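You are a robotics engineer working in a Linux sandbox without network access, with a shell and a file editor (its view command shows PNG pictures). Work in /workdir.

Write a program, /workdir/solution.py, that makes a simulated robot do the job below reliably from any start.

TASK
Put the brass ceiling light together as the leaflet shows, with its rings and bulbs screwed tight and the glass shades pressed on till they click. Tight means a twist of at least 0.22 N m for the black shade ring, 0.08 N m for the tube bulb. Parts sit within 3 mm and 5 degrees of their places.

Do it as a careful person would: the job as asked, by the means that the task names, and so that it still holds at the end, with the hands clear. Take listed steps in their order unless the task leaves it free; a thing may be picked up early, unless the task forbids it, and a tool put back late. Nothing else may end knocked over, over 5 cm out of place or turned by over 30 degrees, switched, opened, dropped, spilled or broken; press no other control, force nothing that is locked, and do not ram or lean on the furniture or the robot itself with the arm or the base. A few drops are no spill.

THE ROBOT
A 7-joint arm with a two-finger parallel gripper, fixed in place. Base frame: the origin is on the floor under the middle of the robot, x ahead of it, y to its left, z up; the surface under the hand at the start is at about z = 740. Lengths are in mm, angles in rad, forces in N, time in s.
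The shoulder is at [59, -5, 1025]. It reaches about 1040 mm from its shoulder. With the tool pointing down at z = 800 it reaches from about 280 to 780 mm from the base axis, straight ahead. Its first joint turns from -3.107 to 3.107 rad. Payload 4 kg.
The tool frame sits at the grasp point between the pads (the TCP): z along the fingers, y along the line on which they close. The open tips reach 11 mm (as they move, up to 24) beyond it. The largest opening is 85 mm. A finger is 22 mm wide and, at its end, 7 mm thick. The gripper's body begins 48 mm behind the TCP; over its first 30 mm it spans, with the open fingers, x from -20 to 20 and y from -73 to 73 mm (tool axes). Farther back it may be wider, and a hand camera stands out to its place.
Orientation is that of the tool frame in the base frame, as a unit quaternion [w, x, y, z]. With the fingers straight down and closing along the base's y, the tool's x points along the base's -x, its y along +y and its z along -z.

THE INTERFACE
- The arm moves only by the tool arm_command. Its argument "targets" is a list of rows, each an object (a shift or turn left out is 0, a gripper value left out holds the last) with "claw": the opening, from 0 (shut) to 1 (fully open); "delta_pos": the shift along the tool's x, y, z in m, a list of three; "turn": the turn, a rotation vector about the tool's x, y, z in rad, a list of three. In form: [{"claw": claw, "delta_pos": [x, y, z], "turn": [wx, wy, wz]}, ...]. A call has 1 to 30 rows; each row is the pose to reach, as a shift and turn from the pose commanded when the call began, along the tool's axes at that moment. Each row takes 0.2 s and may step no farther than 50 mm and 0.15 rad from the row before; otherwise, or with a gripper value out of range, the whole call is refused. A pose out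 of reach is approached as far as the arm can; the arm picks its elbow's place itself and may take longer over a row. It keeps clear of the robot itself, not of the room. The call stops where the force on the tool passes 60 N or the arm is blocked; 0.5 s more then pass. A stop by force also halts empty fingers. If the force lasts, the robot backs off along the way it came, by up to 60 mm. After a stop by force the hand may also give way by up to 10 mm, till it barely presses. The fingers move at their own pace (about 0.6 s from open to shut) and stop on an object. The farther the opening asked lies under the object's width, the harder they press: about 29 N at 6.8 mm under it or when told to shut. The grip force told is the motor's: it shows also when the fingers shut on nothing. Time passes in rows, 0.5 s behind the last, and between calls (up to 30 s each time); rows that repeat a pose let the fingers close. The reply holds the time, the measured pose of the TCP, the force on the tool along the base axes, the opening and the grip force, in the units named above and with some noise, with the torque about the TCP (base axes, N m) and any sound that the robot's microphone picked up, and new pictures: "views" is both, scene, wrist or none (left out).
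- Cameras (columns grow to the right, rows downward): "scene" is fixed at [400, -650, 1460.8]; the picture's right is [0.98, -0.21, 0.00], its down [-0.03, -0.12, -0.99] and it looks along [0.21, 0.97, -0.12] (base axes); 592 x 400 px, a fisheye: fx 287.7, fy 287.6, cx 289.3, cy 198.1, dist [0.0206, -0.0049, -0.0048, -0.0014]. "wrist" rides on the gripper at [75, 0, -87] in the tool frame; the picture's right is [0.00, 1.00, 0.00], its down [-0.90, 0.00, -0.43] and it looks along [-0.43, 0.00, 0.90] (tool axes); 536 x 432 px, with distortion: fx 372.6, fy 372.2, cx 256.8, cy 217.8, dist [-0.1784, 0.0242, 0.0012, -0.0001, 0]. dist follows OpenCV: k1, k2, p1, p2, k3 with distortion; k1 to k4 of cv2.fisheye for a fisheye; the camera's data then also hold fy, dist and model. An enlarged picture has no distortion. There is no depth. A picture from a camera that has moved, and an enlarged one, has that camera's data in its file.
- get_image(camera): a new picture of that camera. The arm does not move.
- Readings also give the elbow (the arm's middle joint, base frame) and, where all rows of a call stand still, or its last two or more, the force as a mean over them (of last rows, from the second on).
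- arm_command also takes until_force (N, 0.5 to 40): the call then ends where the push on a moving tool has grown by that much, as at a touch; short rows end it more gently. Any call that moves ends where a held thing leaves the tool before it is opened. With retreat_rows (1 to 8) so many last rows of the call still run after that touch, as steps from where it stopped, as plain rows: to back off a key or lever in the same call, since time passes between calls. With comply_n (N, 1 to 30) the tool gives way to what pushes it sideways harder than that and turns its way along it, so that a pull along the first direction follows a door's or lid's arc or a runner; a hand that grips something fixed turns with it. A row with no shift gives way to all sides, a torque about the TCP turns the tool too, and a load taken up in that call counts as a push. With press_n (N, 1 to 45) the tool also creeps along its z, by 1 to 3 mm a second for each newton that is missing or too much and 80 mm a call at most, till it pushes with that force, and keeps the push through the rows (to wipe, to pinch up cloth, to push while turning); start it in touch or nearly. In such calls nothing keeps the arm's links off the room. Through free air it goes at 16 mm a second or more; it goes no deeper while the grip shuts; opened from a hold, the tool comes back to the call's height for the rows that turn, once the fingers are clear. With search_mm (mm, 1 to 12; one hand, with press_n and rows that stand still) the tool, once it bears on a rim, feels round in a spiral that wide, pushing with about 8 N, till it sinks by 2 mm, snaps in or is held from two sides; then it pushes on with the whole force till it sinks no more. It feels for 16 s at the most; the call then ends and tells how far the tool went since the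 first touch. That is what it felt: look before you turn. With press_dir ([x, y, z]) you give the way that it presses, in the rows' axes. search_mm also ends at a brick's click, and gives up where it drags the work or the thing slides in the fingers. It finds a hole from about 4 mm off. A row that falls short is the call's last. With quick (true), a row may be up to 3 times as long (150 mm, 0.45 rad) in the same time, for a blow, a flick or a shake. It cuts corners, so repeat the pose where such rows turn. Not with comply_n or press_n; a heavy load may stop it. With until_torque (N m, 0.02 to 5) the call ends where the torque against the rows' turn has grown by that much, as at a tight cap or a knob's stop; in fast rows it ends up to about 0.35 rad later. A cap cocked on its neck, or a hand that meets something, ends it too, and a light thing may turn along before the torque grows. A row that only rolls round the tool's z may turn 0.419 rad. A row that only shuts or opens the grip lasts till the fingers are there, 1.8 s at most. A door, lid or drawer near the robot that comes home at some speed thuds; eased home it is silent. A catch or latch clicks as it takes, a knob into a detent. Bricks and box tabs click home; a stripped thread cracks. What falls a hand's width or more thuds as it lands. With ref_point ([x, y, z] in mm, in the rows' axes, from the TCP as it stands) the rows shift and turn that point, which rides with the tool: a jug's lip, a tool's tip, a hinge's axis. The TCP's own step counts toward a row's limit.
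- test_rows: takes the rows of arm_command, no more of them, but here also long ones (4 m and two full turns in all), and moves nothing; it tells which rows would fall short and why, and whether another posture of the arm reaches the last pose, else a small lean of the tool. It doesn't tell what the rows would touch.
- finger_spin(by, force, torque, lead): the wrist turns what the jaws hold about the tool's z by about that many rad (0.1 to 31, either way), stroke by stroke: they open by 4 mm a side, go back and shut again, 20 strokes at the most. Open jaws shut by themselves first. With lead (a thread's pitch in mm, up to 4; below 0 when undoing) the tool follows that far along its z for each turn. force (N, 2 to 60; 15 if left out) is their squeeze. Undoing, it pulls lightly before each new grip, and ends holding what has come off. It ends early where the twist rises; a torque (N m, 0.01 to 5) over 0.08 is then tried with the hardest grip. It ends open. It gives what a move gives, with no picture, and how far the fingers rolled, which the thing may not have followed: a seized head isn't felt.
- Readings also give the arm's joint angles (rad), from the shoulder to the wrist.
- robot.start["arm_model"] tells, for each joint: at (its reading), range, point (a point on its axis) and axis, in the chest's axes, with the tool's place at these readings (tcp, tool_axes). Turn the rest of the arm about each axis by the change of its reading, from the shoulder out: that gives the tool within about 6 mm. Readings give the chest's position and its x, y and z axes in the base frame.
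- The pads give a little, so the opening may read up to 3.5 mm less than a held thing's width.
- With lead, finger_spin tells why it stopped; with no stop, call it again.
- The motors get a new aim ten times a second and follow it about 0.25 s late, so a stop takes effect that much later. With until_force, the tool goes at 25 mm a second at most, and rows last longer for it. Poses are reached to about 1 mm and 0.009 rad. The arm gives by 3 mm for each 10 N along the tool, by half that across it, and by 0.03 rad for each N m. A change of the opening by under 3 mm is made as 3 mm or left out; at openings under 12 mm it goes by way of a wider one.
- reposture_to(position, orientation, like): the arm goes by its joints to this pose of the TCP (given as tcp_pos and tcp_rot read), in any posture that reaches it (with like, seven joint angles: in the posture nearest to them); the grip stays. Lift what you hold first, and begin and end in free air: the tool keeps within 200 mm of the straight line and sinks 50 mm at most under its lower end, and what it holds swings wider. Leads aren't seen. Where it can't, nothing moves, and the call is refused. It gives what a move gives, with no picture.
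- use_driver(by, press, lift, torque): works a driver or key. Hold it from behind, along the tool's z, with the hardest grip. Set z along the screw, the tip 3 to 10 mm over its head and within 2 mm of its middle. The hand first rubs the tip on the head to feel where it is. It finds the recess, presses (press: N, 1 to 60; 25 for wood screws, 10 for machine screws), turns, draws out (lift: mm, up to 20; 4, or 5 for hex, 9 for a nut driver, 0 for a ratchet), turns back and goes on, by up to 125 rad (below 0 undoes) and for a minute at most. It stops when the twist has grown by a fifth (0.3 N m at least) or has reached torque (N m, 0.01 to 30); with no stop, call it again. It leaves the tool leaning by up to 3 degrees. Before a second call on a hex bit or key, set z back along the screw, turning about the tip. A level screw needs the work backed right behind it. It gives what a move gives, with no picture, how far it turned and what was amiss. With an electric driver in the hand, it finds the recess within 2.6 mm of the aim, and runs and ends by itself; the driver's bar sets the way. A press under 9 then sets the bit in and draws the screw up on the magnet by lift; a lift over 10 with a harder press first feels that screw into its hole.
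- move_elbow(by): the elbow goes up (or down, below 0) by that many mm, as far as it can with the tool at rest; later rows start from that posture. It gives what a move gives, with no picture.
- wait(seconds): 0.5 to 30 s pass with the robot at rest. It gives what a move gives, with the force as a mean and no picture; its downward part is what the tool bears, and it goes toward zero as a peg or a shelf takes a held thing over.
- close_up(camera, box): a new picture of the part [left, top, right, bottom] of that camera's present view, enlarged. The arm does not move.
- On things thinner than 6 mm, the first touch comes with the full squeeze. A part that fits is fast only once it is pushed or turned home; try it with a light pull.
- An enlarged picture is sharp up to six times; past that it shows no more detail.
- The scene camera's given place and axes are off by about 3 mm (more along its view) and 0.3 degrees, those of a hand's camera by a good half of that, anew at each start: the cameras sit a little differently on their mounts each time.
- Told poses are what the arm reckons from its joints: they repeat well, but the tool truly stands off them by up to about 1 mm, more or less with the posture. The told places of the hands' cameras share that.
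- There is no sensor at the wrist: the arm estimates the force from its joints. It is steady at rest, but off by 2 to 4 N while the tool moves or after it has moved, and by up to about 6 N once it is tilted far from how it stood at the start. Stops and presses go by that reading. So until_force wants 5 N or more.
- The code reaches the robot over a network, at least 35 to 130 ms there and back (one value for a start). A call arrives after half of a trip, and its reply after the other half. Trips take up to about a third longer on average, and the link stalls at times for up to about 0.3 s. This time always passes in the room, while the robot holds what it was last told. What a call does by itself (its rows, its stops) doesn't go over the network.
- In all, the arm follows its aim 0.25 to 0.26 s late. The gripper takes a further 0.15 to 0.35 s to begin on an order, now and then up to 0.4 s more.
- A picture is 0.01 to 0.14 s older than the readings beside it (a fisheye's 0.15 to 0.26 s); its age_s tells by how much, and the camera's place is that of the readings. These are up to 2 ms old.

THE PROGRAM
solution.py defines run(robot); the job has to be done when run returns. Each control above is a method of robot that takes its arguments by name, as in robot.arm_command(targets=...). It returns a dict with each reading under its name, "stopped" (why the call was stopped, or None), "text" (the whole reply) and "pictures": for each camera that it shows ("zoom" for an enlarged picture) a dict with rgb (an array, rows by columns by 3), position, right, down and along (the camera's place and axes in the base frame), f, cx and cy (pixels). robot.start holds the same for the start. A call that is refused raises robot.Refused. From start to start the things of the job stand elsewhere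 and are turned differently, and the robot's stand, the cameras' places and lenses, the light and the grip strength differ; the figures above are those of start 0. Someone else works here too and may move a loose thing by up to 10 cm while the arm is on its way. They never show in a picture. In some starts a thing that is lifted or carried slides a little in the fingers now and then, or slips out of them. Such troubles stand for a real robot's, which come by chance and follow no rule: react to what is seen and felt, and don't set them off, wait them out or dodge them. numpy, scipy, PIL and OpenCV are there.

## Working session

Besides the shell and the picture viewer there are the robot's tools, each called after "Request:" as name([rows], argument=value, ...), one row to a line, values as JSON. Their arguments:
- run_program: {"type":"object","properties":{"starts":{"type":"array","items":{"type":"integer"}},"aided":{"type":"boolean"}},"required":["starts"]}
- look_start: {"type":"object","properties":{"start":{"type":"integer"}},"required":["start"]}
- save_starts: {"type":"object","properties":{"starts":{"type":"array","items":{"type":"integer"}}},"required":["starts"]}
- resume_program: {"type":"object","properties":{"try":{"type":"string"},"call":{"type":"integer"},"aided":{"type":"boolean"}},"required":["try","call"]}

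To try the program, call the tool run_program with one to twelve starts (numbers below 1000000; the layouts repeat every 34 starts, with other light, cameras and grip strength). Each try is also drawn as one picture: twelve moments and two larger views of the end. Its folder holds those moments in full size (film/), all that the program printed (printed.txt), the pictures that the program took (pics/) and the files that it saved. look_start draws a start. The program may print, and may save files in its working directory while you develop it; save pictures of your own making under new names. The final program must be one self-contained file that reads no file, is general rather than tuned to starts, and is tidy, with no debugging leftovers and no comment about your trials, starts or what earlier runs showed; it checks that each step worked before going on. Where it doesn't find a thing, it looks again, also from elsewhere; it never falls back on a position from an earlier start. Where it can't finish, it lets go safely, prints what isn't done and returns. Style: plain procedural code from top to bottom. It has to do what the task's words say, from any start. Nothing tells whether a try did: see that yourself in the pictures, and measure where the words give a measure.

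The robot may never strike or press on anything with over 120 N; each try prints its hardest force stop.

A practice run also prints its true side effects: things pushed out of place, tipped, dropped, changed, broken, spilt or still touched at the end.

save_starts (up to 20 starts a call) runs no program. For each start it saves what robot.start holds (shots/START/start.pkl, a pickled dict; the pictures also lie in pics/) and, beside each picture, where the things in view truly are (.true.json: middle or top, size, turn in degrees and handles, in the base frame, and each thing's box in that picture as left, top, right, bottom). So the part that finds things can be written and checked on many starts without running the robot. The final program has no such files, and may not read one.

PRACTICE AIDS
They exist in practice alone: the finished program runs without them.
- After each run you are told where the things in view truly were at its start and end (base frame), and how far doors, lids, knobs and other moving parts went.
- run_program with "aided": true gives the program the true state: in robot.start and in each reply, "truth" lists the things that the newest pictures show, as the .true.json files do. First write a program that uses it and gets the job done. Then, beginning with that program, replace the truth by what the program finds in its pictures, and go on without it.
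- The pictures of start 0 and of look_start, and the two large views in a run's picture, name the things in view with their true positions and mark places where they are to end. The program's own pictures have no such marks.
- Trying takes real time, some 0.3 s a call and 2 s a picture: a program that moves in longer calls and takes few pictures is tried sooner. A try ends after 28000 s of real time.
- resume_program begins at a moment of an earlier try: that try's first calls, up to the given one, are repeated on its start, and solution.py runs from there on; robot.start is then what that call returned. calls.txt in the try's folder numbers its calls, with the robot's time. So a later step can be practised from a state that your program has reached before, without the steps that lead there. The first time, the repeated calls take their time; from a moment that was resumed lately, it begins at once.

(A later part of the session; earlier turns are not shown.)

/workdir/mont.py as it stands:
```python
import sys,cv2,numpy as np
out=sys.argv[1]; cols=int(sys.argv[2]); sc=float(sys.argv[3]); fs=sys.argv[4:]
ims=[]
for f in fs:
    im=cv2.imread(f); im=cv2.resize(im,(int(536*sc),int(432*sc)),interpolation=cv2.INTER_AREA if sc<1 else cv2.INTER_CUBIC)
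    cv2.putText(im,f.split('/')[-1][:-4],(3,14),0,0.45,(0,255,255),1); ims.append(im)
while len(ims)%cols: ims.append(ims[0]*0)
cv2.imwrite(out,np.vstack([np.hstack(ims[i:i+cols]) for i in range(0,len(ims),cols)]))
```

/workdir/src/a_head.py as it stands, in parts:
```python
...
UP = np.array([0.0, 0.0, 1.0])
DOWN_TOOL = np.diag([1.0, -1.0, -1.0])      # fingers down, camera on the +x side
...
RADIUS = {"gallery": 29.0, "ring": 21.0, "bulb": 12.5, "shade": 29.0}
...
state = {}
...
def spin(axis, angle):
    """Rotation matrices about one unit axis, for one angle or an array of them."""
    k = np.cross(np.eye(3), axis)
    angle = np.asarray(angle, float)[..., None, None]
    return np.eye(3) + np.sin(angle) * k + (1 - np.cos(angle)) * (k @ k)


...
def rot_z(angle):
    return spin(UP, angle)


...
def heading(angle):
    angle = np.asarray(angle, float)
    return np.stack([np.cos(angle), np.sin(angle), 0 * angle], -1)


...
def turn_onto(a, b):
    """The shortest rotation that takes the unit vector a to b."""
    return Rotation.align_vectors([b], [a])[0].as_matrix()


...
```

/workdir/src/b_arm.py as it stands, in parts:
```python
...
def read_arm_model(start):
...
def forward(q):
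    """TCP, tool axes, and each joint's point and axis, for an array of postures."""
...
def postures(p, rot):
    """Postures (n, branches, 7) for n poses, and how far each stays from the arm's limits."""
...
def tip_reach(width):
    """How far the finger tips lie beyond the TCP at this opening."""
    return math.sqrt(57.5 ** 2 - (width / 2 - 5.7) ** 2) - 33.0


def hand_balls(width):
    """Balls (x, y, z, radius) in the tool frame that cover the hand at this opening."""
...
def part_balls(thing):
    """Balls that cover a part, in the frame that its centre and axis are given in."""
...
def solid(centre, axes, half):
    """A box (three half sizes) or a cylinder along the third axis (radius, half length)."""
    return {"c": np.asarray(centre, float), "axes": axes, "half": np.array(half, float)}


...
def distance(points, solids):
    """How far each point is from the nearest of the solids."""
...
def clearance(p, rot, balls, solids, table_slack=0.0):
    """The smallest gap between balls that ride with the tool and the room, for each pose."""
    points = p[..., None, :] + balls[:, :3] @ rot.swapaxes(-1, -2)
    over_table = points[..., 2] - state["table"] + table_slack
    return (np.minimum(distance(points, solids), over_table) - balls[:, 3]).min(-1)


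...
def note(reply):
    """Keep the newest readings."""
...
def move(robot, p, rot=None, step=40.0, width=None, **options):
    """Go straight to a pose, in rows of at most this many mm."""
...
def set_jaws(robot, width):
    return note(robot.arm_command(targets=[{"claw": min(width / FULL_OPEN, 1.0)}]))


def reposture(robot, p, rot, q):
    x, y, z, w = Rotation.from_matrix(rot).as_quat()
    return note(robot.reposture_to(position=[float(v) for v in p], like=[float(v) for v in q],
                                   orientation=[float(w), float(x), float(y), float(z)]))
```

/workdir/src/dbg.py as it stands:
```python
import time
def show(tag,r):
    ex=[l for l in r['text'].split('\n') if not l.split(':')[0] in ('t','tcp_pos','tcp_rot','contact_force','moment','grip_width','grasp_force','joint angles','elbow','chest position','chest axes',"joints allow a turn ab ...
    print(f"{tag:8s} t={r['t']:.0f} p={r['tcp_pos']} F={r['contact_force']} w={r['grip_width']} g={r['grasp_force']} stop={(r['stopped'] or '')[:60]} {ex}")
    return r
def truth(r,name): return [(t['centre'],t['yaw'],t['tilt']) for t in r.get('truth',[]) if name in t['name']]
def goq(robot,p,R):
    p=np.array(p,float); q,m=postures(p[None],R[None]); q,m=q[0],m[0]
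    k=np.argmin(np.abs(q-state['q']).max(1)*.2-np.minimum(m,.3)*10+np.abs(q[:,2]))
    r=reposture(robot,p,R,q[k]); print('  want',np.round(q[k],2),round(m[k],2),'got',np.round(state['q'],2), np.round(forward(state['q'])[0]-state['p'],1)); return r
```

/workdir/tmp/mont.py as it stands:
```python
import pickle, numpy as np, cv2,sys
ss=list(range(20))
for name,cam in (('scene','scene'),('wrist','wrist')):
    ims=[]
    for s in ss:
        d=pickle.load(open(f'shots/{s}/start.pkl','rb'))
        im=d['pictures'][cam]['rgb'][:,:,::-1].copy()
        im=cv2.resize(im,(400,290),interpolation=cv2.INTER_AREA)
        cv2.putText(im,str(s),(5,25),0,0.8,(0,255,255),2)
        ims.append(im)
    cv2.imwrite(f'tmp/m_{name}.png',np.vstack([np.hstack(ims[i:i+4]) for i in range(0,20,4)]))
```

```bash
cd /workdir; cat >> src/b_arm.py <<'E'
def choose(path, rot, balls, solids, cost=0.0, table_slack=30.0):
    """Pick the best of n short straight paths (steps, n, 3), each with its tool axes.

    Returns its index, the posture at its first step and its score, or None if none is free.
    """
    gap = np.min([clearance(p, rot, balls, solids, table_slack) for p in path], 0)
    free = np.flatnonzero(gap > 0.5)
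    if not len(free):
        return None
    q, margin = map(np.array, zip(*[postures(p[free], rot[free]) for p in path]))
    steady = np.abs(np.diff(q, axis=0)).max((0, 3)) < 0.8
    margin = np.where(steady, margin.min(0), -1)
    price = (np.broadcast_to(cost, gap.shape) + 12 / (np.minimum(gap, 25) + 2))[free, None]
    price = price + 0.25 / np.clip(margin, 0.01, 0.35) + 0.5 * np.abs(q[0, ..., 2])
    price += 0.08 * np.abs(q[0] - state["q"]).max(-1) + 2 * np.maximum(0.3 - np.abs(q[-1, ..., 5]), 0)
    price[margin < 0.06] = np.inf
    index, branch = np.unravel_index(np.argmin(price), price.shape)
    if not np.isfinite(price[index, branch]):
        return None
    return free[index], q[0, index, branch], price[index, branch]


def route_gap(corners, balls, solids):
    """The clearance of hand and forearm along straight lines between postures."""
    q = np.concatenate([np.linspace(a, b, 24) for a, b in zip(corners, corners[1:])])
    p, rot, joints, _ = forward(q)
    forearm = np.linspace(joints[:, 3], joints[:, 5], 6)
    return np.minimum(clearance(p, rot, balls, solids), distance(forearm, solids).min(0) - 50)


def exact_posture(p, rot, q):
    """Refine a rough posture with the arm's own model."""
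    limits = state["arm"]["range"]
    for _ in range(8):
        now, axes_now, joints, axes = forward(q)
        jacobian = np.hstack([np.cross(axes, now - joints), 300 * axes]).T
        error = np.r_[p - now, 300 * Rotation.from_matrix(rot @ axes_now.T).as_rotvec()]
        q = q + jacobian.T @ np.linalg.solve(jacobian @ jacobian.T + 400 * np.eye(6), error)
        q = np.clip(q, limits[:, 0] + 0.04, limits[:, 1] - 0.04)
    return q


def follow(robot, q, goal=None, depth=0):
    """Go to a posture by the joints, in pieces short enough to keep to the straight line."""
    if np.abs(q - state["q"])[:6].max() < 0.9:
        try:
            return not reposture(robot, *(goal or forward(q)[:2]), q)["stopped"]
        except robot.Refused:
            pass
    return (depth < 4 and follow(robot, (q + state["q"]) / 2, None, depth + 1)
            and follow(robot, q, goal, depth + 1))


def travel(robot, p, rot, q, balls, solids):
    """Go to a pose through free air, over whatever stands between. True if it got there."""
    q = exact_posture(p, rot, q)
    limits = state["arm"]["range"]
    for _ in range(3):
        routes = [[state["q"], q]]
        for rise, fold in itertools.product((0.1, 0.2, 0.35, 0.55), (0.0, -0.25, 0.25)):
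            bend = np.array([0, -rise, 0, fold, 0, 0, 0])
            routes.append([state["q"], *np.clip([state["q"] + bend, q + bend],
                                                limits[:, 0] + 0.1, limits[:, 1] - 0.1), q])
        gaps = [route_gap(route, balls, solids) for route in routes]
        enough = min(35.0, gaps[0][0] - 3, gaps[0][-1] - 3)
        best = np.argmax([min(gap.min(), enough) for gap in gaps])
        if gaps[best].min() < min(enough, 5.0):
            return False
        if (all(follow(robot, corner) for corner in routes[best][1:-1])
                and follow(robot, q, (p, rot))):
            return True
    return False


E
cat > src/dbg2.py <<'E'
def bar_solids(c,yaw):
    u=heading(yaw); return [solid([*c[:2],753],rot_z(yaw),(165,40,13))]+[solid([*(c+u*k*115)[:2],779],np.eye(3),(18,39)) for k in(-1,0,1)]
def place_pose(ct,at,R,target,balls,solids,rise):
    R0=turn_onto(R@at,UP)@R; rots=rot_z(np.arange(36)*np.pi/18)@R0; p=target-rots@ct
    k,q,sc=choose(np.array([p+UP*rise,p+UP*rise/2,p]),rots,balls,solids); print('place',k,np.round(q,2),sc)
    return p[k],rots[k],q
E
cat src/a_head.py src/b_arm.py src/dbg.py src/dbg2.py > solution.py; cat >> solution.py <<'E'
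def run(robot):
    note(robot.start); read_arm_model(robot.start); state['table']=740
    S=np.array([585,-44.5,818.])
    sol=bar_solids(np.array([585,70.5,0]),np.pi/2)+[solid([899,44,873],np.eye(3),(96,210,133))]
    c=np.array([725,209,882.5]); cap=heading(np.radians(171)); R=state['rot']
    ct=R.T@(c-state['p']); at=R.T@(-cap)
    p,R2,q=place_pose(ct,at,R,S+[0,0,42.5-20],hand_balls(50),sol,80)
    balls=np.vstack([hand_balls(25),part_balls({'kind':'bulb','c':ct,'a':at})])
    print(travel(robot,p+UP*80,R2,q,balls,sol),state['q'],state['p'])
    def at_tip(h): return p+UP*(h+20)
    r=show('above',move(robot,at_tip(10),R2,views='wrist')); print(truth(r,'bulb'))
    r=show('above',move(robot,at_tip(5),R2))
    r=show('in',move(robot,at_tip(-35),R2,step=3,until_force=6,views='wrist')); print(truth(r,'bulb'),at_tip(0))
    show('open',set_jaws(robot,50))
    r=show('back',move(robot,state['p']-R2[:,2]*60,R2,views='wrist')); print(truth(r,'bulb'))
    move(robot,state['p']+[0,0,120],R2)
    p=S+[0,0,170]; R=rot_z(0)@DOWN_TOOL
    k,q,sc=choose(np.array([[p],[p]]),R[None],hand_balls(50),sol)
    print(travel(robot,p,R,q,hand_balls(50),sol+[solid(S,np.eye(3),(20,80))]))
    r=robot.get_image(camera='wrist'); print(truth(r,'bulb'))
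E
cat > clean.py <<'E'
E
```

```text
(no output)
```

Request:
resume_program(try="009_start2", call=28, aided=true)

```text
start 2: the program ran to its end; ended at 191 s after 17 calls; force stops 0; side effects: none; picture: runs/010_start2/film.png
truly, at the start (base frame, mm): brass light bar middle [585.0, 70.0, 779.0], turned -90.0 degrees; brass shade gallery middle [405.0, -251.0, 747.0], turned -156.0 degrees; brass shade gallery middle [480.0, -153.0, 747.0], turned -135.0 degrees; brass shade gallery middle [493.0, 231.0, 747.0], turned 70.0 degrees; black shade ring middle [526.0, 412.0, 746.0], turned 15.0 degrees; tube bulb middle [392.0, 303.0, 752.0], turned 66.0 degrees; green glass shade middle [758.0, 372.0, 769.0], turned -17.0 degrees; black shade ring middle [485.0, 78.0, 746.0], turned -123.0 degrees; tube bulb middle [725.0, 209.0, 752.0], turned 171.0 degrees; green glass shade middle [705.0, -88.0, 769.0], turned 83.0 degrees; black shade ring middle [688.0, 74.0, 746.0], turned -80.0 degrees; tube bulb middle [404.0, 208.0, 752.0], turned 31.0 degrees; green glass shade middle [369.0, 64.0, 769.0], turned 21.0 degrees; ceiling light leaflet middle [899.0, 44.0, 873.0], turned -90.0 degrees; bulb rack middle [610.0, 315.0, 753.0], turned -90.0 degrees
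truly, at the end (base frame, mm): brass light bar middle [585.0, 71.0, 779.0], turned -90.0 degrees; brass shade gallery middle [405.0, -251.0, 747.0], turned -156.0 degrees; brass shade gallery middle [585.0, -44.0, 787.0], turned -134.0 degrees; brass shade gallery middle [493.0, 231.0, 747.0], turned 70.0 degrees; black shade ring middle [526.0, 412.0, 746.0], turned 15.0 degrees; tube bulb middle [392.0, 303.0, 752.0], turned 66.0 degrees; green glass shade middle [758.0, 372.0, 769.0], turned -17.0 degrees; black shade ring middle [585.0, -44.0, 801.0], turned -177.0 degrees; tube bulb middle [585.0, -44.0, 849.0], turned -133.0 degrees; green glass shade middle [705.0, -88.0, 769.0], turned 83.0 degrees; black shade ring middle [688.0, 74.0, 746.0], turned -80.0 degrees; tube bulb middle [404.0, 208.0, 752.0], turned 31.0 degrees; green glass shade middle [369.0, 64.0, 769.0], turned 21.0 degrees; ceiling light leaflet middle [899.0, 44.0, 873.0], turned -90.0 degrees; bulb rack middle [610.0, 315.0, 753.0], turned -90.0 degrees
place 5 [-0.74  1.    0.    2.05  1.46 -1.56 -0.08] 1.425550312116291
True [-0.75   1.004 -0.012  2.049  1.464 -1.55  -0.086] [575.7 -54.  937.4]
above    t=172 p=[575.1, -53.5, 888.5] F=[2.9, 1.6, 0.4] w=24.4 g=28.4 stop= []
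[([392.0, 303.0, 752.0], 66.0, 90), ([585.0, -45.0, 871.0], -134.0, 1), ([404.0, 208.0, 752.0], 31.0, 90), ([610.0, 315.0, 753.0], -90.0, 0)]
above    t=173 p=[575.7, -53.6, 882.7] F=[1.1, 1.6, 0.8] w=24.4 g=28.8 stop= []
in       t=176 p=[575.5, -52.4, 866.1] F=[1.9, 4.9, 1.0] w=24.4 g=28.8 stop=stopped in row 8: the force on the tool changed by as much a []
[([392.0, 303.0, 752.0], 66.0, 90), ([585.0, -44.0, 849.0], -133.0, 0), ([404.0, 208.0, 752.0], 31.0, 90), ([610.0, 315.0, 753.0], -90.0, 0)] [575.35598857 -53.67839998 877.80693552]
open     t=177 p=[575.8, -54.0, 866.1] F=[2.1, 2.6, 0.4] w=49.9 g=0.2 stop= ['mean force: [2.05, 3.27, 0.5]']
back     t=178 p=[530.2, -93.8, 865.9] F=[0.4, 0.6, -0.9] w=49.9 g=0.0 stop= []
[([392.0, 303.0, 752.0], 66.0, 90), ([585.0, -44.0, 849.0], -133.0, 0), ([404.0, 208.0, 752.0], 31.0, 90), ([610.0, 315.0, 753.0], -90.0, 0)]
True
[([392.0, 303.0, 752.0], 66.0, 90), ([585.0, -44.0, 849.0], -133.0, 0), ([404.0, 208.0, 752.0], 31.0, 90), ([610.0, 315.0, 753.0], -90.0, 0)]
```

```bash
cd /workdir; python3 mont.py tmp/a.png 3 1 $(ls runs/009_start2/pics/*wrist.png | tail -2) $(ls runs/010_start2/pics/*wrist.png | tail -4)
```

```text
(no output)
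```

View /workdir/tmp/a.png

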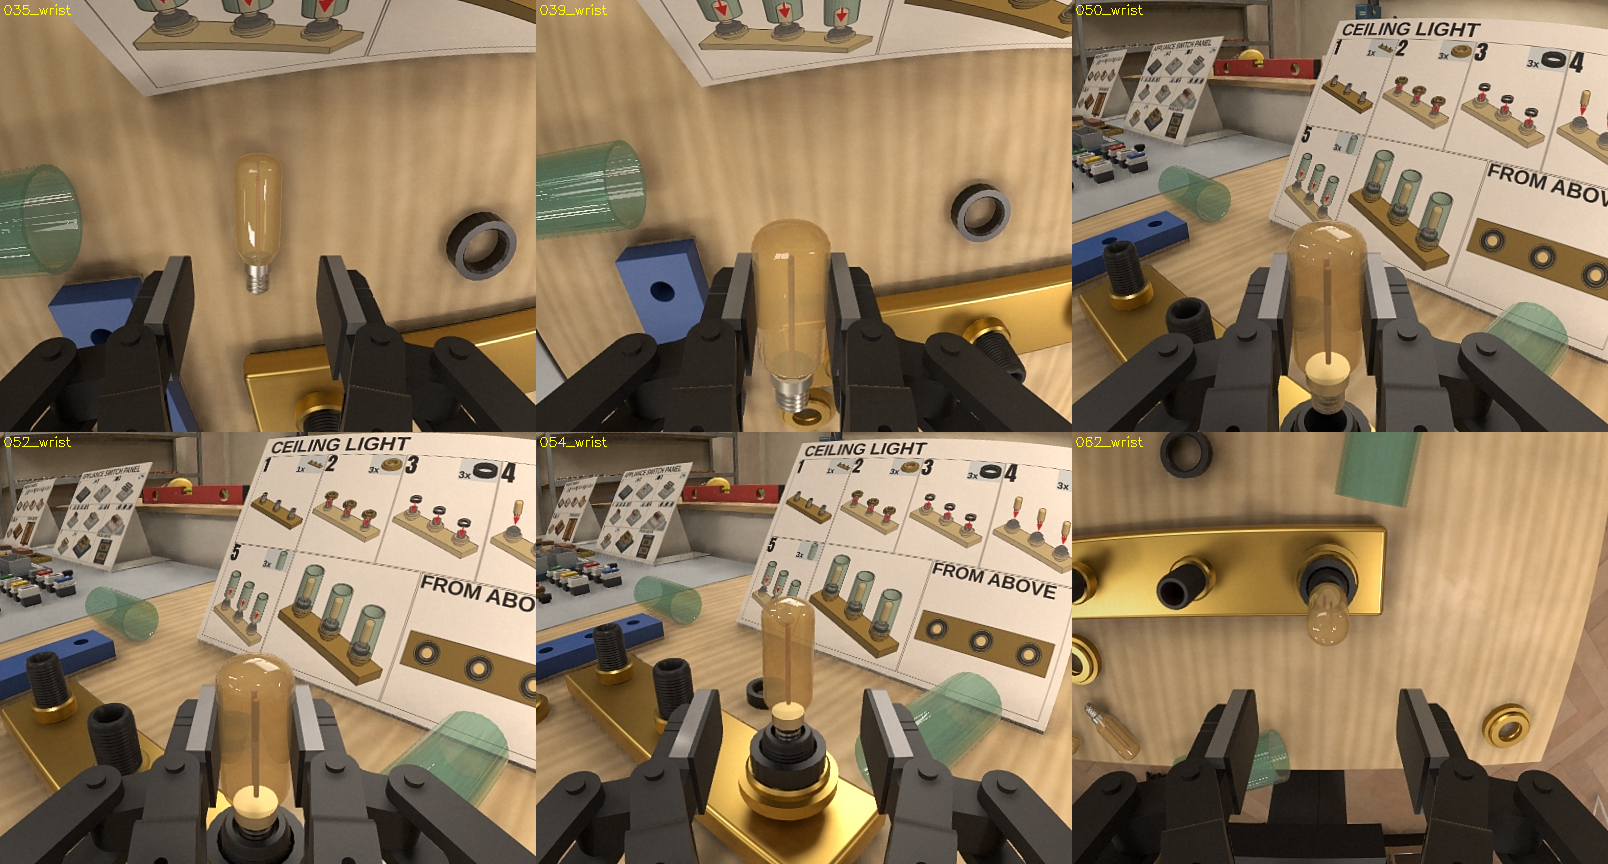

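```bash
cd /workdir; cat src/a_head.py src/b_arm.py src/dbg.py src/dbg2.py > solution.py; cat >> solution.py <<'E'
def run(robot):
    note(robot.start); read_arm_model(robot.start); state['table']=740
    S=np.array([585,-44.5,818.])
    sol=bar_solids(np.array([585,70.5,0]),np.pi/2)+[solid([899,44,873],np.eye(3),(96,210,133))]
    R=state['rot']
    move(robot,S+[0,0,100],R); show('down',move(robot,S+[0,0,60],R,step=10,until_force=8))
    for i in range(3):
        r=show('spin',note(robot.finger_spin(by=31,force=15,torque=0.12,lead=2.8)))
        r2=robot.get_image(camera='wrist'); print(truth(r2,'bulb')[1],truth(r2,'bar'))
        if r['stopped']: break
    move(robot,S+[0,0,170])
    sol.append(solid(S,np.eye(3),(20,70)))
    c=np.array([705,-88,769.]); a=heading(np.radians(173))   # top end towards the robot
    th=np.radians(60)
    z=-a*np.cos(th)-UP*np.sin(th); y=np.cross(UP,a); R=np.stack([np.cross(y,z),y,z],1)
    if R[:,0]@a>0: R=R@rot_z(np.pi)
    g=c+a*35-z*8
    k,q,sc=choose(np.array([[g-z*80],[g]]),R[None],hand_balls(75),sol); print(q,sc)
    print(travel(robot,g-z*80,R,q,hand_balls(75),sol))
    move(robot,g-z*70,R,width=78,views='wrist')
    show('down',move(robot,g,R,step=10,until_force=8))
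    show('grip',set_jaws(robot,0))
    ct=state['rot'].T@(c-state['p']); at=state['rot'].T@a
    r=show('up',move(robot,g+[0,0,130],R,views='wrist')); print(truth(r,'glass'))
    p,R2,q=place_pose(ct,at,R,np.array([585,-44.5,788+60]),hand_balls(75),sol[:-1],120)
    balls=np.vstack([hand_balls(58),part_balls({'kind':'shade','c':ct,'a':at})])
    print(travel(robot,p+UP*130,R2,q,balls,sol),state['q'],state['p'])
    r=show('above',move(robot,p+UP*110,R2,views='wrist')); print(truth(r,'glass'),p)
    r=show('above',move(robot,p+UP*30,R2,step=10,until_force=6,views='wrist'))
    r=show('in',move(robot,p-UP*5,R2,step=3,until_force=6,views='wrist')); print(truth(r,'glass'))
    show('open',set_jaws(robot,80))
    r=show('back',move(robot,state['p']-R2[:,2]*70,R2,views='wrist')); print(truth(r,'glass'))
    move(robot,state['p']+[0,0,100],R2)
    p=S+[0,0,180]; R=rot_z(0)@DOWN_TOOL
    k,q,sc=choose(np.array([[p],[p]]),R[None],hand_balls(80),sol)
    print(travel(robot,p,R,q,hand_balls(80),sol+[solid(S,np.eye(3),(30,100))]))
    r=robot.get_image(camera='wrist'); print(truth(r,'glass'))
E
cat runs/010_start2/calls.txt | tail -1
```

```text
45 191.1 s get_image
```

Request:
resume_program(try="010_start2", call=45, aided=true)

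```text
start 2: the program crashed; ended at 285 s after 7 calls; force stops 0; side effects: none; picture: runs/011_start2/film.png
truly, at the start (base frame, mm): brass light bar middle [585.0, 70.0, 779.0], turned -90.0 degrees; brass shade gallery middle [405.0, -251.0, 747.0], turned -156.0 degrees; brass shade gallery middle [480.0, -153.0, 747.0], turned -135.0 degrees; brass shade gallery middle [493.0, 231.0, 747.0], turned 70.0 degrees; black shade ring middle [526.0, 412.0, 746.0], turned 15.0 degrees; tube bulb middle [392.0, 303.0, 752.0], turned 66.0 degrees; green glass shade middle [758.0, 372.0, 769.0], turned -17.0 degrees; black shade ring middle [485.0, 78.0, 746.0], turned -123.0 degrees; tube bulb middle [725.0, 209.0, 752.0], turned 171.0 degrees; green glass shade middle [705.0, -88.0, 769.0], turned 83.0 degrees; black shade ring middle [688.0, 74.0, 746.0], turned -80.0 degrees; tube bulb middle [404.0, 208.0, 752.0], turned 31.0 degrees; green glass shade middle [369.0, 64.0, 769.0], turned 21.0 degrees; ceiling light leaflet middle [899.0, 44.0, 873.0], turned -90.0 degrees; bulb rack middle [610.0, 315.0, 753.0], turned -90.0 degrees
truly, at the end (base frame, mm): brass light bar middle [585.0, 71.0, 779.0], turned -90.0 degrees; brass shade gallery middle [405.0, -251.0, 747.0], turned -156.0 degrees; brass shade gallery middle [585.0, -44.0, 787.0], turned -134.0 degrees; brass shade gallery middle [493.0, 231.0, 747.0], turned 70.0 degrees; black shade ring middle [526.0, 412.0, 746.0], turned 15.0 degrees; tube bulb middle [392.0, 303.0, 752.0], turned 66.0 degrees; green glass shade middle [758.0, 372.0, 769.0], turned -17.0 degrees; black shade ring middle [585.0, -44.0, 801.0], turned -177.0 degrees; tube bulb middle [585.0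, -44.0, 841.0], turned -133.0 degrees; green glass shade middle [705.0, -88.0, 769.0], turned 83.0 degrees; black shade ring middle [688.0, 74.0, 746.0], turned -80.0 degrees; tube bulb middle [404.0, 208.0, 752.0], turned 31.0 degrees; green glass shade middle [369.0, 64.0, 769.0], turned 21.0 degrees; ceiling light leaflet middle [899.0, 44.0, 873.0], turned -90.0 degrees; bulb rack middle [610.0, 315.0, 753.0], turned -90.0 degrees
down     t=194 p=[584.9, -44.0, 878.7] F=[0.7, 0.7, -1.5] w=50.4 g=0.0 stop= []
spin     t=257 p=[584.8, -44.6, 872.7] F=[2.0, 0.5, -0.6] w=36.1 g=0.0 stop= ['mean force: [1.95, 0.34, -0.6]', 'fingers rolled: 16.057', 'strokes: 6']
([585.0, -44.0, 842.0], 24.0, 0) [([585.0, 71.0, 779.0], -90.0, 0)]
spin     t=283 p=[584.9, -44.6, 872.6] F=[-0.6, -0.1, -0.6] w=36.1 g=0.0 stop=the twist at the wrist rose to the torque asked for ['mean force: [-0.5, -0.21, -0.79]', 'fingers rolled: 2.513', 'strokes: 3']
([585.0, -44.0, 841.0], -133.0, 0) [([585.0, 71.0, 779.0], -90.0, 0)]
Traceback (most recent call last):
  File "solution.py", line 340, in run
    k,q,sc=choose(np.array([[g-z*80],[g]]),R[None],hand_balls(75),sol); print(q,sc)
    ^^^^^^
TypeError: cannot unpack non-iterable NoneType object
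```

```bash
cd /workdir; cat > src/c_grasp.py <<'E'
# ---------------------------------------------------------------- grasps

def lying(thing):
    return abs(thing["a"][2]) < 0.6


def tip_overlap(rot, height, width, opening):
    """How far the tips may reach past a point at this height without touching the table."""
    limits = [(height - 1.5 - 11 * abs(rot[2, 0]) - (w / 2 + 7) * abs(rot[2, 1])) / -rot[2, 2]
              + tip_reach(width) - tip_reach(w) for w in (width, opening)]
    return min(limits)


def side_grasps(thing, opening, slopes, rolls):
    """Grasps across a lying tube; slope is the angle between the fingers and its axis."""
    kind, found = thing["kind"], []
    width = 2 * RADIUS[kind]
    ends = (1, -1) if kind == "shade" else (1,)
    for end, slope, roll, flip in itertools.product(ends, slopes, rolls, (1, -1)):
        axis = end * thing["a"]
        below = spin(axis, math.radians(roll)) @ -UP
        cos, sin = math.cos(math.radians(slope)), math.sin(math.radians(slope))
        z, y = below * sin - axis * cos, flip * np.cross(axis, below)
        rot = np.stack([np.cross(y, z), y, z], 1)
        overlap = min(tip_overlap(rot, RADIUS[kind], width, opening), 16.0)
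        if overlap < 2.5:
            continue
        if slope > 90:
            station = 8.0 if kind == "bulb" else -60 + min(45.0, 22 / -cos)
        else:
            station = 13.0 if kind == "bulb" else 60 - min(45.0, 22 / max(cos, 0.01))
        p = thing["c"] + station * axis - z * (tip_reach(width) - overlap)
        cost = abs(slope - 60) / 60 + abs(roll) / 12 + 2 / overlap
        found.append({"p": p, "rot": rot, "a": axis, "cost": cost})
    return found
E
cat src/a_head.py src/b_arm.py src/c_grasp.py src/dbg.py src/dbg2.py > solution.py; cat >> solution.py <<'E'
def run(robot):
    note(robot.start); read_arm_model(robot.start); state['table']=740
    S=np.array([585,-44.5,818.])
    sol=bar_solids(np.array([585,70.5,0]),np.pi/2)+[solid([899,44,873],np.eye(3),(96,210,133))]
    sol.append(solid(S,np.eye(3),(20,70)))
    c=np.array([705,-88,769.]); a=heading(np.radians(173))   # top end towards the robot
    G=side_grasps({'kind':'shade','c':c,'a':a},75,(40,50,60,70,80,90),(0,))
    P=np.array([g['p'] for g in G]); Rs=np.array([g['rot'] for g in G])
    k,q,sc=choose(np.array([P-Rs[:,:,2]*70,P]),Rs,hand_balls(75),sol,np.array([g['cost'] for g in G])); print(k,q,sc,G[k])
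    g,R,a=P[k],Rs[k],G[k]['a']; z=R[:,2]
    print(travel(robot,g-z*80,R,q,hand_balls(75),sol))
    move(robot,g-z*70,R,width=78,views='wrist')
    show('down',move(robot,g,R,step=10,until_force=8))
    show('grip',set_jaws(robot,0))
    ct=state['rot'].T@(c-state['p']); at=state['rot'].T@a
    r=show('up',move(robot,g+[0,0,130],R,views='wrist')); print(truth(r,'glass'))
    p,R2,q=place_pose(ct,at,R,np.array([585,-44.5,788+60]),hand_balls(75),sol[:-1],120)
    balls=np.vstack([hand_balls(58),part_balls({'kind':'shade','c':ct,'a':at})])
    print(travel(robot,p+UP*130,R2,q,balls,sol),state['q'],state['p'])
    r=show('above',move(robot,p+UP*110,R2,views='wrist')); print(truth(r,'glass'),p)
    r=show('above',move(robot,p+UP*30,R2,step=10,until_force=6,views='wrist'))
    r=show('in',move(robot,p-UP*5,R2,step=3,until_force=6,views='wrist')); print(truth(r,'glass'))
    show('open',set_jaws(robot,80))
    r=show('back',move(robot,state['p']-R2[:,2]*70,R2,views='wrist')); print(truth(r,'glass'))
    move(robot,state['p']+[0,0,100],R2)
    p=S+[0,0,180]; R=rot_z(0)@DOWN_TOOL
    k,q,sc=choose(np.array([[p],[p]]),R[None],hand_balls(80),sol)
    print(travel(robot,p,R,q,hand_balls(80),sol+[solid(S,np.eye(3),(30,100))]))
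    r=robot.get_image(camera='wrist'); print(truth(r,'glass'))
E
cat runs/011_start2/calls.txt | tail -1
```

```text
52 285.4 s arm_command
```

Request:
resume_program(try="011_start2", call=52, aided=true)

```text
start 2: the program ran to its end; ended at 327 s after 22 calls; force stops 0; side effects: none; picture: runs/012_start2/film.png
truly, at the start (base frame, mm): brass light bar middle [585.0, 70.0, 779.0], turned -90.0 degrees; brass shade gallery middle [405.0, -251.0, 747.0], turned -156.0 degrees; brass shade gallery middle [480.0, -153.0, 747.0], turned -135.0 degrees; brass shade gallery middle [493.0, 231.0, 747.0], turned 70.0 degrees; black shade ring middle [526.0, 412.0, 746.0], turned 15.0 degrees; tube bulb middle [392.0, 303.0, 752.0], turned 66.0 degrees; green glass shade middle [758.0, 372.0, 769.0], turned -17.0 degrees; black shade ring middle [485.0, 78.0, 746.0], turned -123.0 degrees; tube bulb middle [725.0, 209.0, 752.0], turned 171.0 degrees; green glass shade middle [705.0, -88.0, 769.0], turned 83.0 degrees; black shade ring middle [688.0, 74.0, 746.0], turned -80.0 degrees; tube bulb middle [404.0, 208.0, 752.0], turned 31.0 degrees; green glass shade middle [369.0, 64.0, 769.0], turned 21.0 degrees; ceiling light leaflet middle [899.0, 44.0, 873.0], turned -90.0 degrees; bulb rack middle [610.0, 315.0, 753.0], turned -90.0 degrees
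truly, at the end (base frame, mm): brass light bar middle [585.0, 71.0, 779.0], turned -90.0 degrees; brass shade gallery middle [405.0, -251.0, 747.0], turned -156.0 degrees; brass shade gallery middle [585.0, -44.0, 787.0], turned -134.0 degrees; brass shade gallery middle [493.0, 231.0, 747.0], turned 70.0 degrees; black shade ring middle [526.0, 412.0, 746.0], turned 15.0 degrees; tube bulb middle [392.0, 303.0, 752.0], turned 66.0 degrees; green glass shade middle [758.0, 372.0, 769.0], turned -17.0 degrees; black shade ring middle [585.0, -44.0, 801.0], turned -177.0 degrees; tube bulb middle [585.0, -44.0, 841.0], turned -133.0 degrees; green glass shade middle [703.0, -91.0, 769.0], turned -96.0 degrees; black shade ring middle [688.0, 74.0, 746.0], turned -80.0 degrees; tube bulb middle [404.0, 208.0, 752.0], turned 31.0 degrees; green glass shade middle [369.0, 64.0, 769.0], turned 21.0 degrees; ceiling light leaflet middle [899.0, 44.0, 873.0], turned -90.0 degrees; bulb rack middle [610.0, 315.0, 753.0], turned -90.0 degrees
8 [-1.37542553e-01  8.08652802e-01  5.16530832e-17  1.33028496e+00
 -3.62273012e-03  8.28145436e-01  1.75858964e-02] 2.4675434479576173 {'p': array([689.49690602, -86.09645941, 772.51346974]), 'rot': array([[ 0.97746715, -0.12186934,  0.17235383],
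       [-0.12001787, -0.99254615, -0.02116239],
       [ 0.17364818, -0.        , -0.98480775]]), 'a': array([-0.99254615,  0.12186934,  0.        ]), 'cost': 0.4583333333333333}
True
down     t=299 p=[689.5, -86.2, 772.7] F=[0.8, 0.7, -0.5] w=78.1 g=0.1 stop= []
grip     t=301 p=[689.6, -86.5, 772.9] F=[1.0, 1.3, -0.2] w=57.6 g=28.3 stop= ['mean force: [1.0, 0.98, -0.27]']
up       t=302 p=[689.3, -85.7, 900.0] F=[0.5, -0.4, -0.3] w=4.0 g=0.0 stop=stopped in row 4: the held thing left the tool; the commande []
[([758.0, 372.0, 769.0], -17.0, 90), ([703.0, -91.0, 769.0], -96.0, 90), ([369.0, 64.0, 769.0], 21.0, 90)]
place 26 [-0.66  0.95  0.    1.45 -1.18  1.68 -0.69] 1.2520771539155229
True [-0.672  0.937 -0.012  1.449 -1.171  1.691 -0.707] [583.9 -48.8 993.1]
above    t=311 p=[582.6, -47.5, 973.9] F=[3.1, 0.9, 0.1] w=0.0 g=23.0 stop= []
[([758.0, 372.0, 769.0], -17.0, 90), ([703.0, -91.0, 769.0], -96.0, 90), ([369.0, 64.0, 769.0], 21.0, 90)] [583.5155738  -48.12725772 863.46801475]
above    t=315 p=[583.4, -47.7, 896.0] F=[0.9, -0.3, 3.4] w=0.0 g=19.4 stop= []
in       t=316 p=[583.5, -47.7, 896.1] F=[1.2, 0.5, 0.4] w=0.0 g=19.3 stop=stopped in row 3: the force on the tool changed by as much a []
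[([758.0, 372.0, 769.0], -17.0, 90), ([703.0, -91.0, 769.0], -96.0, 90), ([369.0, 64.0, 769.0], 21.0, 90)]
open     t=318 p=[583.7, -49.0, 895.3] F=[3.7, 1.2, -1.1] w=80.3 g=0.0 stop= ['mean force: [2.79, 1.2, -0.74]']
back     t=319 p=[563.4, -114.7, 907.9] F=[1.7, 2.7, -0.1] w=80.3 g=0.0 stop= []
[([758.0, 372.0, 769.0], -17.0, 90), ([703.0, -91.0, 769.0], -96.0, 90), ([369.0, 64.0, 769.0], 21.0, 90)]
True
[([758.0, 372.0, 769.0], -17.0, 90), ([703.0, -91.0, 769.0], -96.0, 90), ([369.0, 64.0, 769.0], 21.0, 90)]
```

```bash
cd /workdir; ls runs/012_start2/film; python3 mont.py tmp/a.png 3 0.8 $(ls runs/012_start2/pics/*wrist.png | tail -7 | head -2) $(ls runs/012_start2/film/* | head -12 | sed -n 4,7p); grep -a "^up" runs/012_start2/printed.txt
```

```text
00_191s.png
01_191s.png
02_257s.png
03_257s.png
04_283s.png
05_283s.png
06_299s.png
07_299s.png
08_315s.png
09_315s.png
10_327s.png
11_327s.png
up       t=302 p=[689.3, -85.7, 900.0] F=[0.5, -0.4, -0.3] w=4.0 g=0.0 stop=stopped in row 4: the held thing left the tool; the commande []
```

View /workdir/tmp/a.png

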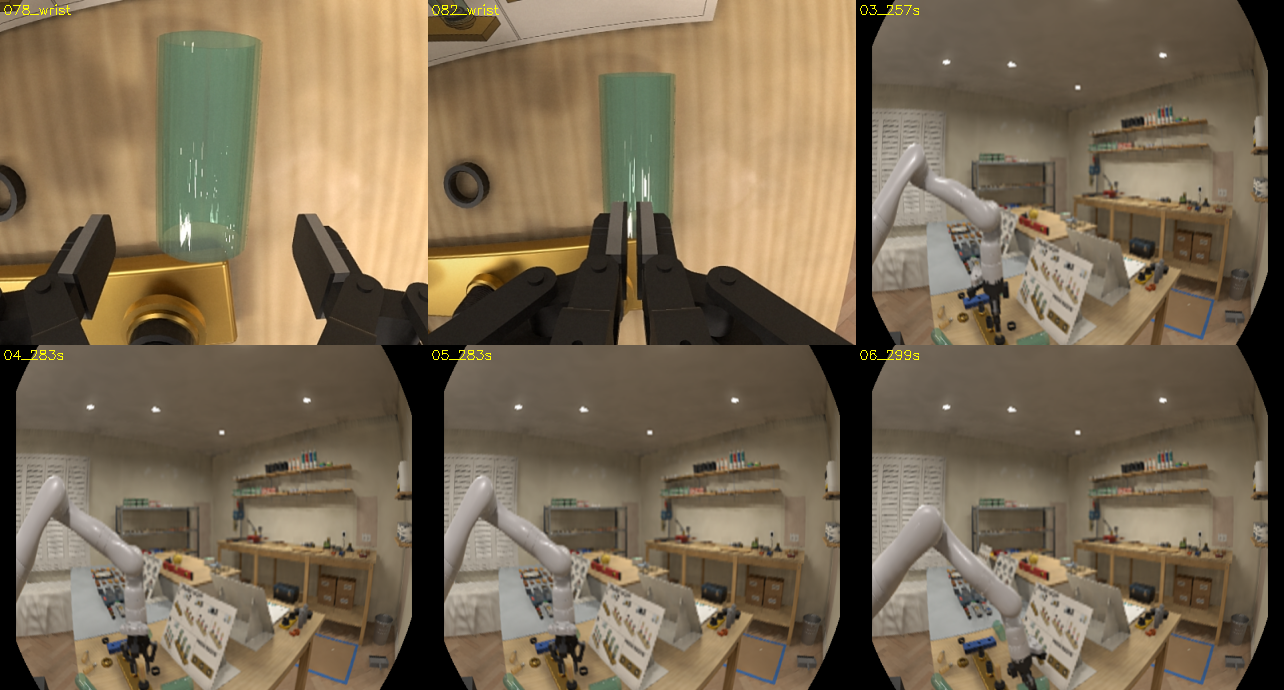

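```bash
cd /workdir; python3 - <<'E'
s=open('solution.py').read()
old=s[s.index("    move(robot,g-z*70,R,width=78"):s.index("    p,R2,q=place_pose(ct,at,R,np.array([585,-44.5,788+60])")]
new='''    for i in range(3):
        move(robot,g-z*70,R,width=78)
        show('down',move(robot,g,R,step=10,until_force=8))
        show('grip',set_jaws(robot,0))
        ct=state['rot'].T@(c-state['p']); at=state['rot'].T@a
        r=show('up',move(robot,g+[0,0,130],R,views='wrist')); print(truth(r,'glass')[1])
        if state['width']>50: break
        c2=np.array(truth(r,'glass')[1][0]); g=g+c2-c; c=c2
'''
open('solution.py','w').write(s.replace(old,new))
E
```

```text
(no output)
```

Request:
resume_program(try="011_start2", call=52, aided=true)

```text
start 2: the program ran to its end; ended at 331 s after 22 calls; force stops 0; side effects: none; picture: runs/013_start2/film.png
truly, at the start (base frame, mm): brass light bar middle [585.0, 70.0, 779.0], turned -90.0 degrees; brass shade gallery middle [405.0, -251.0, 747.0], turned -156.0 degrees; brass shade gallery middle [480.0, -153.0, 747.0], turned -135.0 degrees; brass shade gallery middle [493.0, 231.0, 747.0], turned 70.0 degrees; black shade ring middle [526.0, 412.0, 746.0], turned 15.0 degrees; tube bulb middle [392.0, 303.0, 752.0], turned 66.0 degrees; green glass shade middle [758.0, 372.0, 769.0], turned -17.0 degrees; black shade ring middle [485.0, 78.0, 746.0], turned -123.0 degrees; tube bulb middle [725.0, 209.0, 752.0], turned 171.0 degrees; green glass shade middle [705.0, -88.0, 769.0], turned 83.0 degrees; black shade ring middle [688.0, 74.0, 746.0], turned -80.0 degrees; tube bulb middle [404.0, 208.0, 752.0], turned 31.0 degrees; green glass shade middle [369.0, 64.0, 769.0], turned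 21.0 degrees; ceiling light leaflet middle [899.0, 44.0, 873.0], turned -90.0 degrees; bulb rack middle [610.0, 315.0, 753.0], turned -90.0 degrees
truly, at the end (base frame, mm): brass light bar middle [585.0, 71.0, 779.0], turned -90.0 degrees; brass shade gallery middle [405.0, -251.0, 747.0], turned -156.0 degrees; brass shade gallery middle [585.0, -44.0, 787.0], turned -134.0 degrees; brass shade gallery middle [493.0, 231.0, 747.0], turned 70.0 degrees; black shade ring middle [526.0, 412.0, 746.0], turned 15.0 degrees; tube bulb middle [392.0, 303.0, 752.0], turned 66.0 degrees; green glass shade middle [758.0, 372.0, 769.0], turned -17.0 degrees; black shade ring middle [585.0, -44.0, 801.0], turned -177.0 degrees; tube bulb middle [585.0, -44.0, 841.0], turned -133.0 degrees; green glass shade middle [585.0, -44.0, 850.0], turned -107.0 degrees; black shade ring middle [688.0, 74.0, 746.0], turned -80.0 degrees; tube bulb middle [404.0, 208.0, 752.0], turned 31.0 degrees; green glass shade middle [369.0, 64.0, 769.0], turned 21.0 degrees; ceiling light leaflet middle [899.0, 44.0, 873.0], turned -90.0 degrees; bulb rack middle [610.0, 315.0, 753.0], turned -90.0 degrees
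8 [-1.37542553e-01  8.08652802e-01  5.16530832e-17  1.33028496e+00
 -3.62273012e-03  8.28145436e-01  1.75858964e-02] 2.4675434479576173 {'p': array([689.49690602, -86.09645941, 772.51346974]), 'rot': array([[ 0.97746715, -0.12186934,  0.17235383],
       [-0.12001787, -0.99254615, -0.02116239],
       [ 0.17364818, -0.        , -0.98480775]]), 'a': array([-0.99254615,  0.12186934,  0.        ]), 'cost': 0.4583333333333333}
True
down     t=299 p=[689.0, -86.1, 772.7] F=[-0.6, 1.7, -1.0] w=78.1 g=0.0 stop= []
grip     t=301 p=[689.0, -86.5, 773.3] F=[-1.0, 1.2, 1.5] w=57.6 g=28.5 stop= ['mean force: [-1.15, 1.29, 0.23]']
up       t=302 p=[689.6, -85.2, 902.2] F=[0.4, -0.1, -3.9] w=57.6 g=28.6 stop= []
([369.0, 64.0, 769.0], 21.0, 90)
place 26 [-0.67  0.94  0.    1.47 -1.18  1.67 -0.67] 1.252102312871515
True [-0.665  0.92   0.003  1.477 -1.187  1.681 -0.688] [583.4 -48.5 994.8]
above    t=312 p=[583.7, -48.4, 973.8] F=[2.0, 1.2, -1.6] w=57.6 g=28.5 stop= []
[([758.0, 372.0, 769.0], -17.0, 90), ([585.0, -44.0, 958.0], -107.0, 0), ([369.0, 64.0, 769.0], 21.0, 90)] [583.28826237 -48.47146805 864.06354244]
above    t=315 p=[583.3, -48.8, 893.8] F=[1.8, 2.2, -2.1] w=57.6 g=28.5 stop= []
in       t=318 p=[583.8, -48.3, 866.7] F=[3.9, 1.4, 1.1] w=57.6 g=28.5 stop=stopped in row 12: the force on the tool changed by as much  []
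[([585.0, -44.0, 850.0], -107.0, 0), ([369.0, 64.0, 769.0], 21.0, 90)]
open     t=320 p=[583.8, -48.2, 866.6] F=[3.9, 1.2, 0.5] w=80.7 g=0.0 stop= ['mean force: [3.76, 1.31, 0.76]']
back     t=321 p=[562.7, -113.7, 878.6] F=[2.1, 0.9, -1.7] w=80.7 g=0.1 stop= []
[([758.0, 372.0, 769.0], -17.0, 90), ([585.0, -44.0, 850.0], -107.0, 0), ([369.0, 64.0, 769.0], 21.0, 90)]
True
[([585.0, -44.0, 850.0], -107.0, 0), ([369.0, 64.0, 769.0], 21.0, 90)]
```

```bash
cd /workdir; cat src/a_head.py src/b_arm.py src/c_grasp.py src/dbg.py src/dbg2.py > solution.py; cat >> solution.py <<'E'
def run(robot):
    note(robot.start); read_arm_model(robot.start); state['table']=740
    S=np.array([585,-44.2,818.]); R=state['rot']
    top=S+[0,0,92+tip_reach(46)]
    move(robot,top+UP*30,R,width=46,views='wrist')
    show('touch',move(robot,top+UP*5,R))
    show('touch',move(robot,top-UP*10,R,step=2,until_force=5))
    for n in (10,15,20,25,30,35,45):
        r=show('press%d'%n,note(robot.arm_command(targets=[{}]*6,press_n=n)))
        if 'click' in r['text']: break
    r=show('up',move(robot,top+UP*5,R,views='wrist')); print(truth(r,'glass'))
    show('touch',move(robot,top-UP*10,R,step=2,until_force=5))
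    r=show('press',note(robot.arm_command(targets=[{}]*6,press_n=45)))
    r=show('up',move(robot,top+UP*50,R,views='wrist')); print(truth(r,'glass'))
E
cat runs/013_start2/calls.txt | tail -1
```

```text
74 330.5 s get_image
```

Request:
resume_program(try="013_start2", call=74, aided=true)

```text
start 2: the program ran to its end; ended at 353 s after 14 calls; force stops 1, the hardest at 60 N; side effects: none; picture: runs/014_start2/film.png
truly, at the start (base frame, mm): brass light bar middle [585.0, 70.0, 779.0], turned -90.0 degrees; brass shade gallery middle [405.0, -251.0, 747.0], turned -156.0 degrees; brass shade gallery middle [480.0, -153.0, 747.0], turned -135.0 degrees; brass shade gallery middle [493.0, 231.0, 747.0], turned 70.0 degrees; black shade ring middle [526.0, 412.0, 746.0], turned 15.0 degrees; tube bulb middle [392.0, 303.0, 752.0], turned 66.0 degrees; green glass shade middle [758.0, 372.0, 769.0], turned -17.0 degrees; black shade ring middle [485.0, 78.0, 746.0], turned -123.0 degrees; tube bulb middle [725.0, 209.0, 752.0], turned 171.0 degrees; green glass shade middle [705.0, -88.0, 769.0], turned 83.0 degrees; black shade ring middle [688.0, 74.0, 746.0], turned -80.0 degrees; tube bulb middle [404.0, 208.0, 752.0], turned 31.0 degrees; green glass shade middle [369.0, 64.0, 769.0], turned 21.0 degrees; ceiling light leaflet middle [899.0, 44.0, 873.0], turned -90.0 degrees; bulb rack middle [610.0, 315.0, 753.0], turned -90.0 degrees
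truly, at the end (base frame, mm): brass light bar middle [585.0, 71.0, 779.0], turned -90.0 degrees; brass shade gallery middle [405.0, -251.0, 747.0], turned -156.0 degrees; brass shade gallery middle [585.0, -44.0, 787.0], turned -134.0 degrees; brass shade gallery middle [493.0, 231.0, 747.0], turned 70.0 degrees; black shade ring middle [526.0, 412.0, 746.0], turned 15.0 degrees; tube bulb middle [392.0, 303.0, 752.0], turned 66.0 degrees; green glass shade middle [758.0, 372.0, 769.0], turned -17.0 degrees; black shade ring middle [585.0, -44.0, 801.0], turned -177.0 degrees; tube bulb middle [585.0, -44.0, 841.0], turned -133.0 degrees; green glass shade middle [585.0, -44.0, 850.0], turned -109.0 degrees; black shade ring middle [688.0, 74.0, 746.0], turned -80.0 degrees; tube bulb middle [404.0, 208.0, 752.0], turned 31.0 degrees; green glass shade middle [369.0, 64.0, 769.0], turned 21.0 degrees; ceiling light leaflet middle [899.0, 44.0, 873.0], turned -90.0 degrees; bulb rack middle [610.0, 315.0, 753.0], turned -90.0 degrees
touch    t=333 p=[585.1, -44.4, 937.3] F=[0.2, 0.1, -0.3] w=45.5 g=0.1 stop= []
touch    t=334 p=[585.5, -44.3, 932.6] F=[0.0, 1.3, -0.2] w=45.5 g=0.0 stop=stopped in row 6: the force on the tool changed by as much a []
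press10  t=336 p=[586.0, -44.1, 932.3] F=[-1.4, 1.0, 10.0] w=46.4 g=1.6 stop= ['mean force: [-1.2, 1.07, 8.7]']
press15  t=338 p=[585.7, -43.2, 930.6] F=[-3.8, 1.7, 13.8] w=48.0 g=2.7 stop= ['mean force: [-2.46, 0.94, 14.38]', 'heard: snap']
press20  t=341 p=[586.1, -42.5, 929.6] F=[-6.0, 2.5, 20.8] w=51.9 g=8.4 stop= ['mean force: [-4.81, 3.16, 19.87]']
press25  t=343 p=[586.1, -42.0, 930.9] F=[-7.6, 3.5, 24.7] w=46.0 g=6.6 stop= ['mean force: [-7.4, 3.48, 24.4]']
press30  t=345 p=[587.2, -38.6, 931.2] F=[-1.3, 0.4, 0.6] w=46.0 g=0.5 stop=stopped in row 6: the held thing left the tool; the commande ['mean force: [-9.0, 3.83, 29.11]']
press35  t=346 p=[586.8, -37.3, 925.8] F=[-0.2, 1.6, 0.5] w=45.5 g=0.1 stop=stopped in row 3: the force on the tool passed its limit at  ['mean force: [-1.92, 1.35, 5.74]', 'stops so far: 1, the hardest at 60 N']
press45  t=348 p=[587.4, -37.6, 924.5] F=[-14.6, 4.6, 44.3] w=43.1 g=20.7 stop= ['mean force: [-11.05, 1.71, 32.21]', 'stops so far: 1, the hardest at 60 N']
up       t=349 p=[587.5, -42.8, 922.6] F=[-3.5, 5.7, 22.2] w=55.7 g=22.2 stop= ['stops so far: 1, the hardest at 60 N']
[([585.0, -44.0, 849.0], -107.0, 0), ([369.0, 64.0, 769.0], 21.0, 90)]
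touch    t=351 p=[587.6, -39.7, 924.4] F=[-2.9, 5.4, 2.9] w=47.5 g=2.1 stop=stopped in row 2: the force on the tool changed by as much a ['stops so far: 1, the hardest at 60 N']
press    t=352 p=[587.8, -37.9, 924.1] F=[-0.1, 0.7, -0.5] w=48.0 g=1.9 stop=stopped in row 1: the held thing left the tool; the commande ['heard: pop', 'stops so far: 1, the hardest at 60 N']
up       t=352 p=[585.1, -44.3, 983.2] F=[0.4, 0.6, -1.5] w=46.0 g=0.1 stop= ['stops so far: 1, the hardest at 60 N']
[([585.0, -44.0, 850.0], -109.0, 0), ([369.0, 64.0, 769.0], 21.0, 90)]
```

```bash
cd /workdir; cat src/a_head.py src/b_arm.py src/c_grasp.py src/dbg.py src/dbg2.py > solution.py; cat >> solution.py <<'E'
def run(robot):
    note(robot.start); read_arm_model(robot.start); state['table']=740
    S=np.array([585,-44.2,818.]); R=state['rot']
    sol=bar_solids(np.array([585,70.5,0]),np.pi/2)+[solid([899,44,873],np.eye(3),(96,210,133))]
    show('start',robot.start)
    for n in (10,15,20,25,30):
        r=show('press%d'%n,note(robot.arm_command(targets=[{}]*6,press_n=n,press_dir=(state['rot'].T@-UP).tolist())))
    show('open',set_jaws(robot,80))
    r=show('back',move(robot,state['p']-R[:,2]*70,R,views='wrist')); print(truth(r,'glass'))
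    move(robot,state['p']+[0,0,100],R)
    p=S+[0,0,180]; R=rot_z(0)@DOWN_TOOL
    k,q,sc=choose(np.array([[p],[p]]),R[None],hand_balls(80),sol)
    print(travel(robot,p,R,q,hand_balls(80),sol+[solid(S,np.eye(3),(30,100))]))
    move(robot,S+[0,0,125],R)
    show('down',move(robot,S+[0,0,78],R,step=10,until_force=8))
    show('grip',set_jaws(robot,0))
    for n in (10,20,30,40,45):
        r=show('press%d'%n,note(robot.arm_command(targets=[{}]*6,press_n=n)))
    show('open',set_jaws(robot,80))
    r=show('back',move(robot,state['p']+UP*70,R,views='wrist')); print(truth(r,'glass'))
E
cat runs/013_start2/calls.txt | tail -12
```

```text
63 310.9 s reposture_to
64 311.6 s arm_command
65 315.4 s arm_command
66 318.5 s arm_command
67 319.6 s arm_command
68 321.4 s arm_command
69 323.3 s arm_command
70 324.4 s reposture_to
71 326.8 s reposture_to
72 329.2 s reposture_to
73 330.4 s reposture_to
74 330.5 s get_image
```

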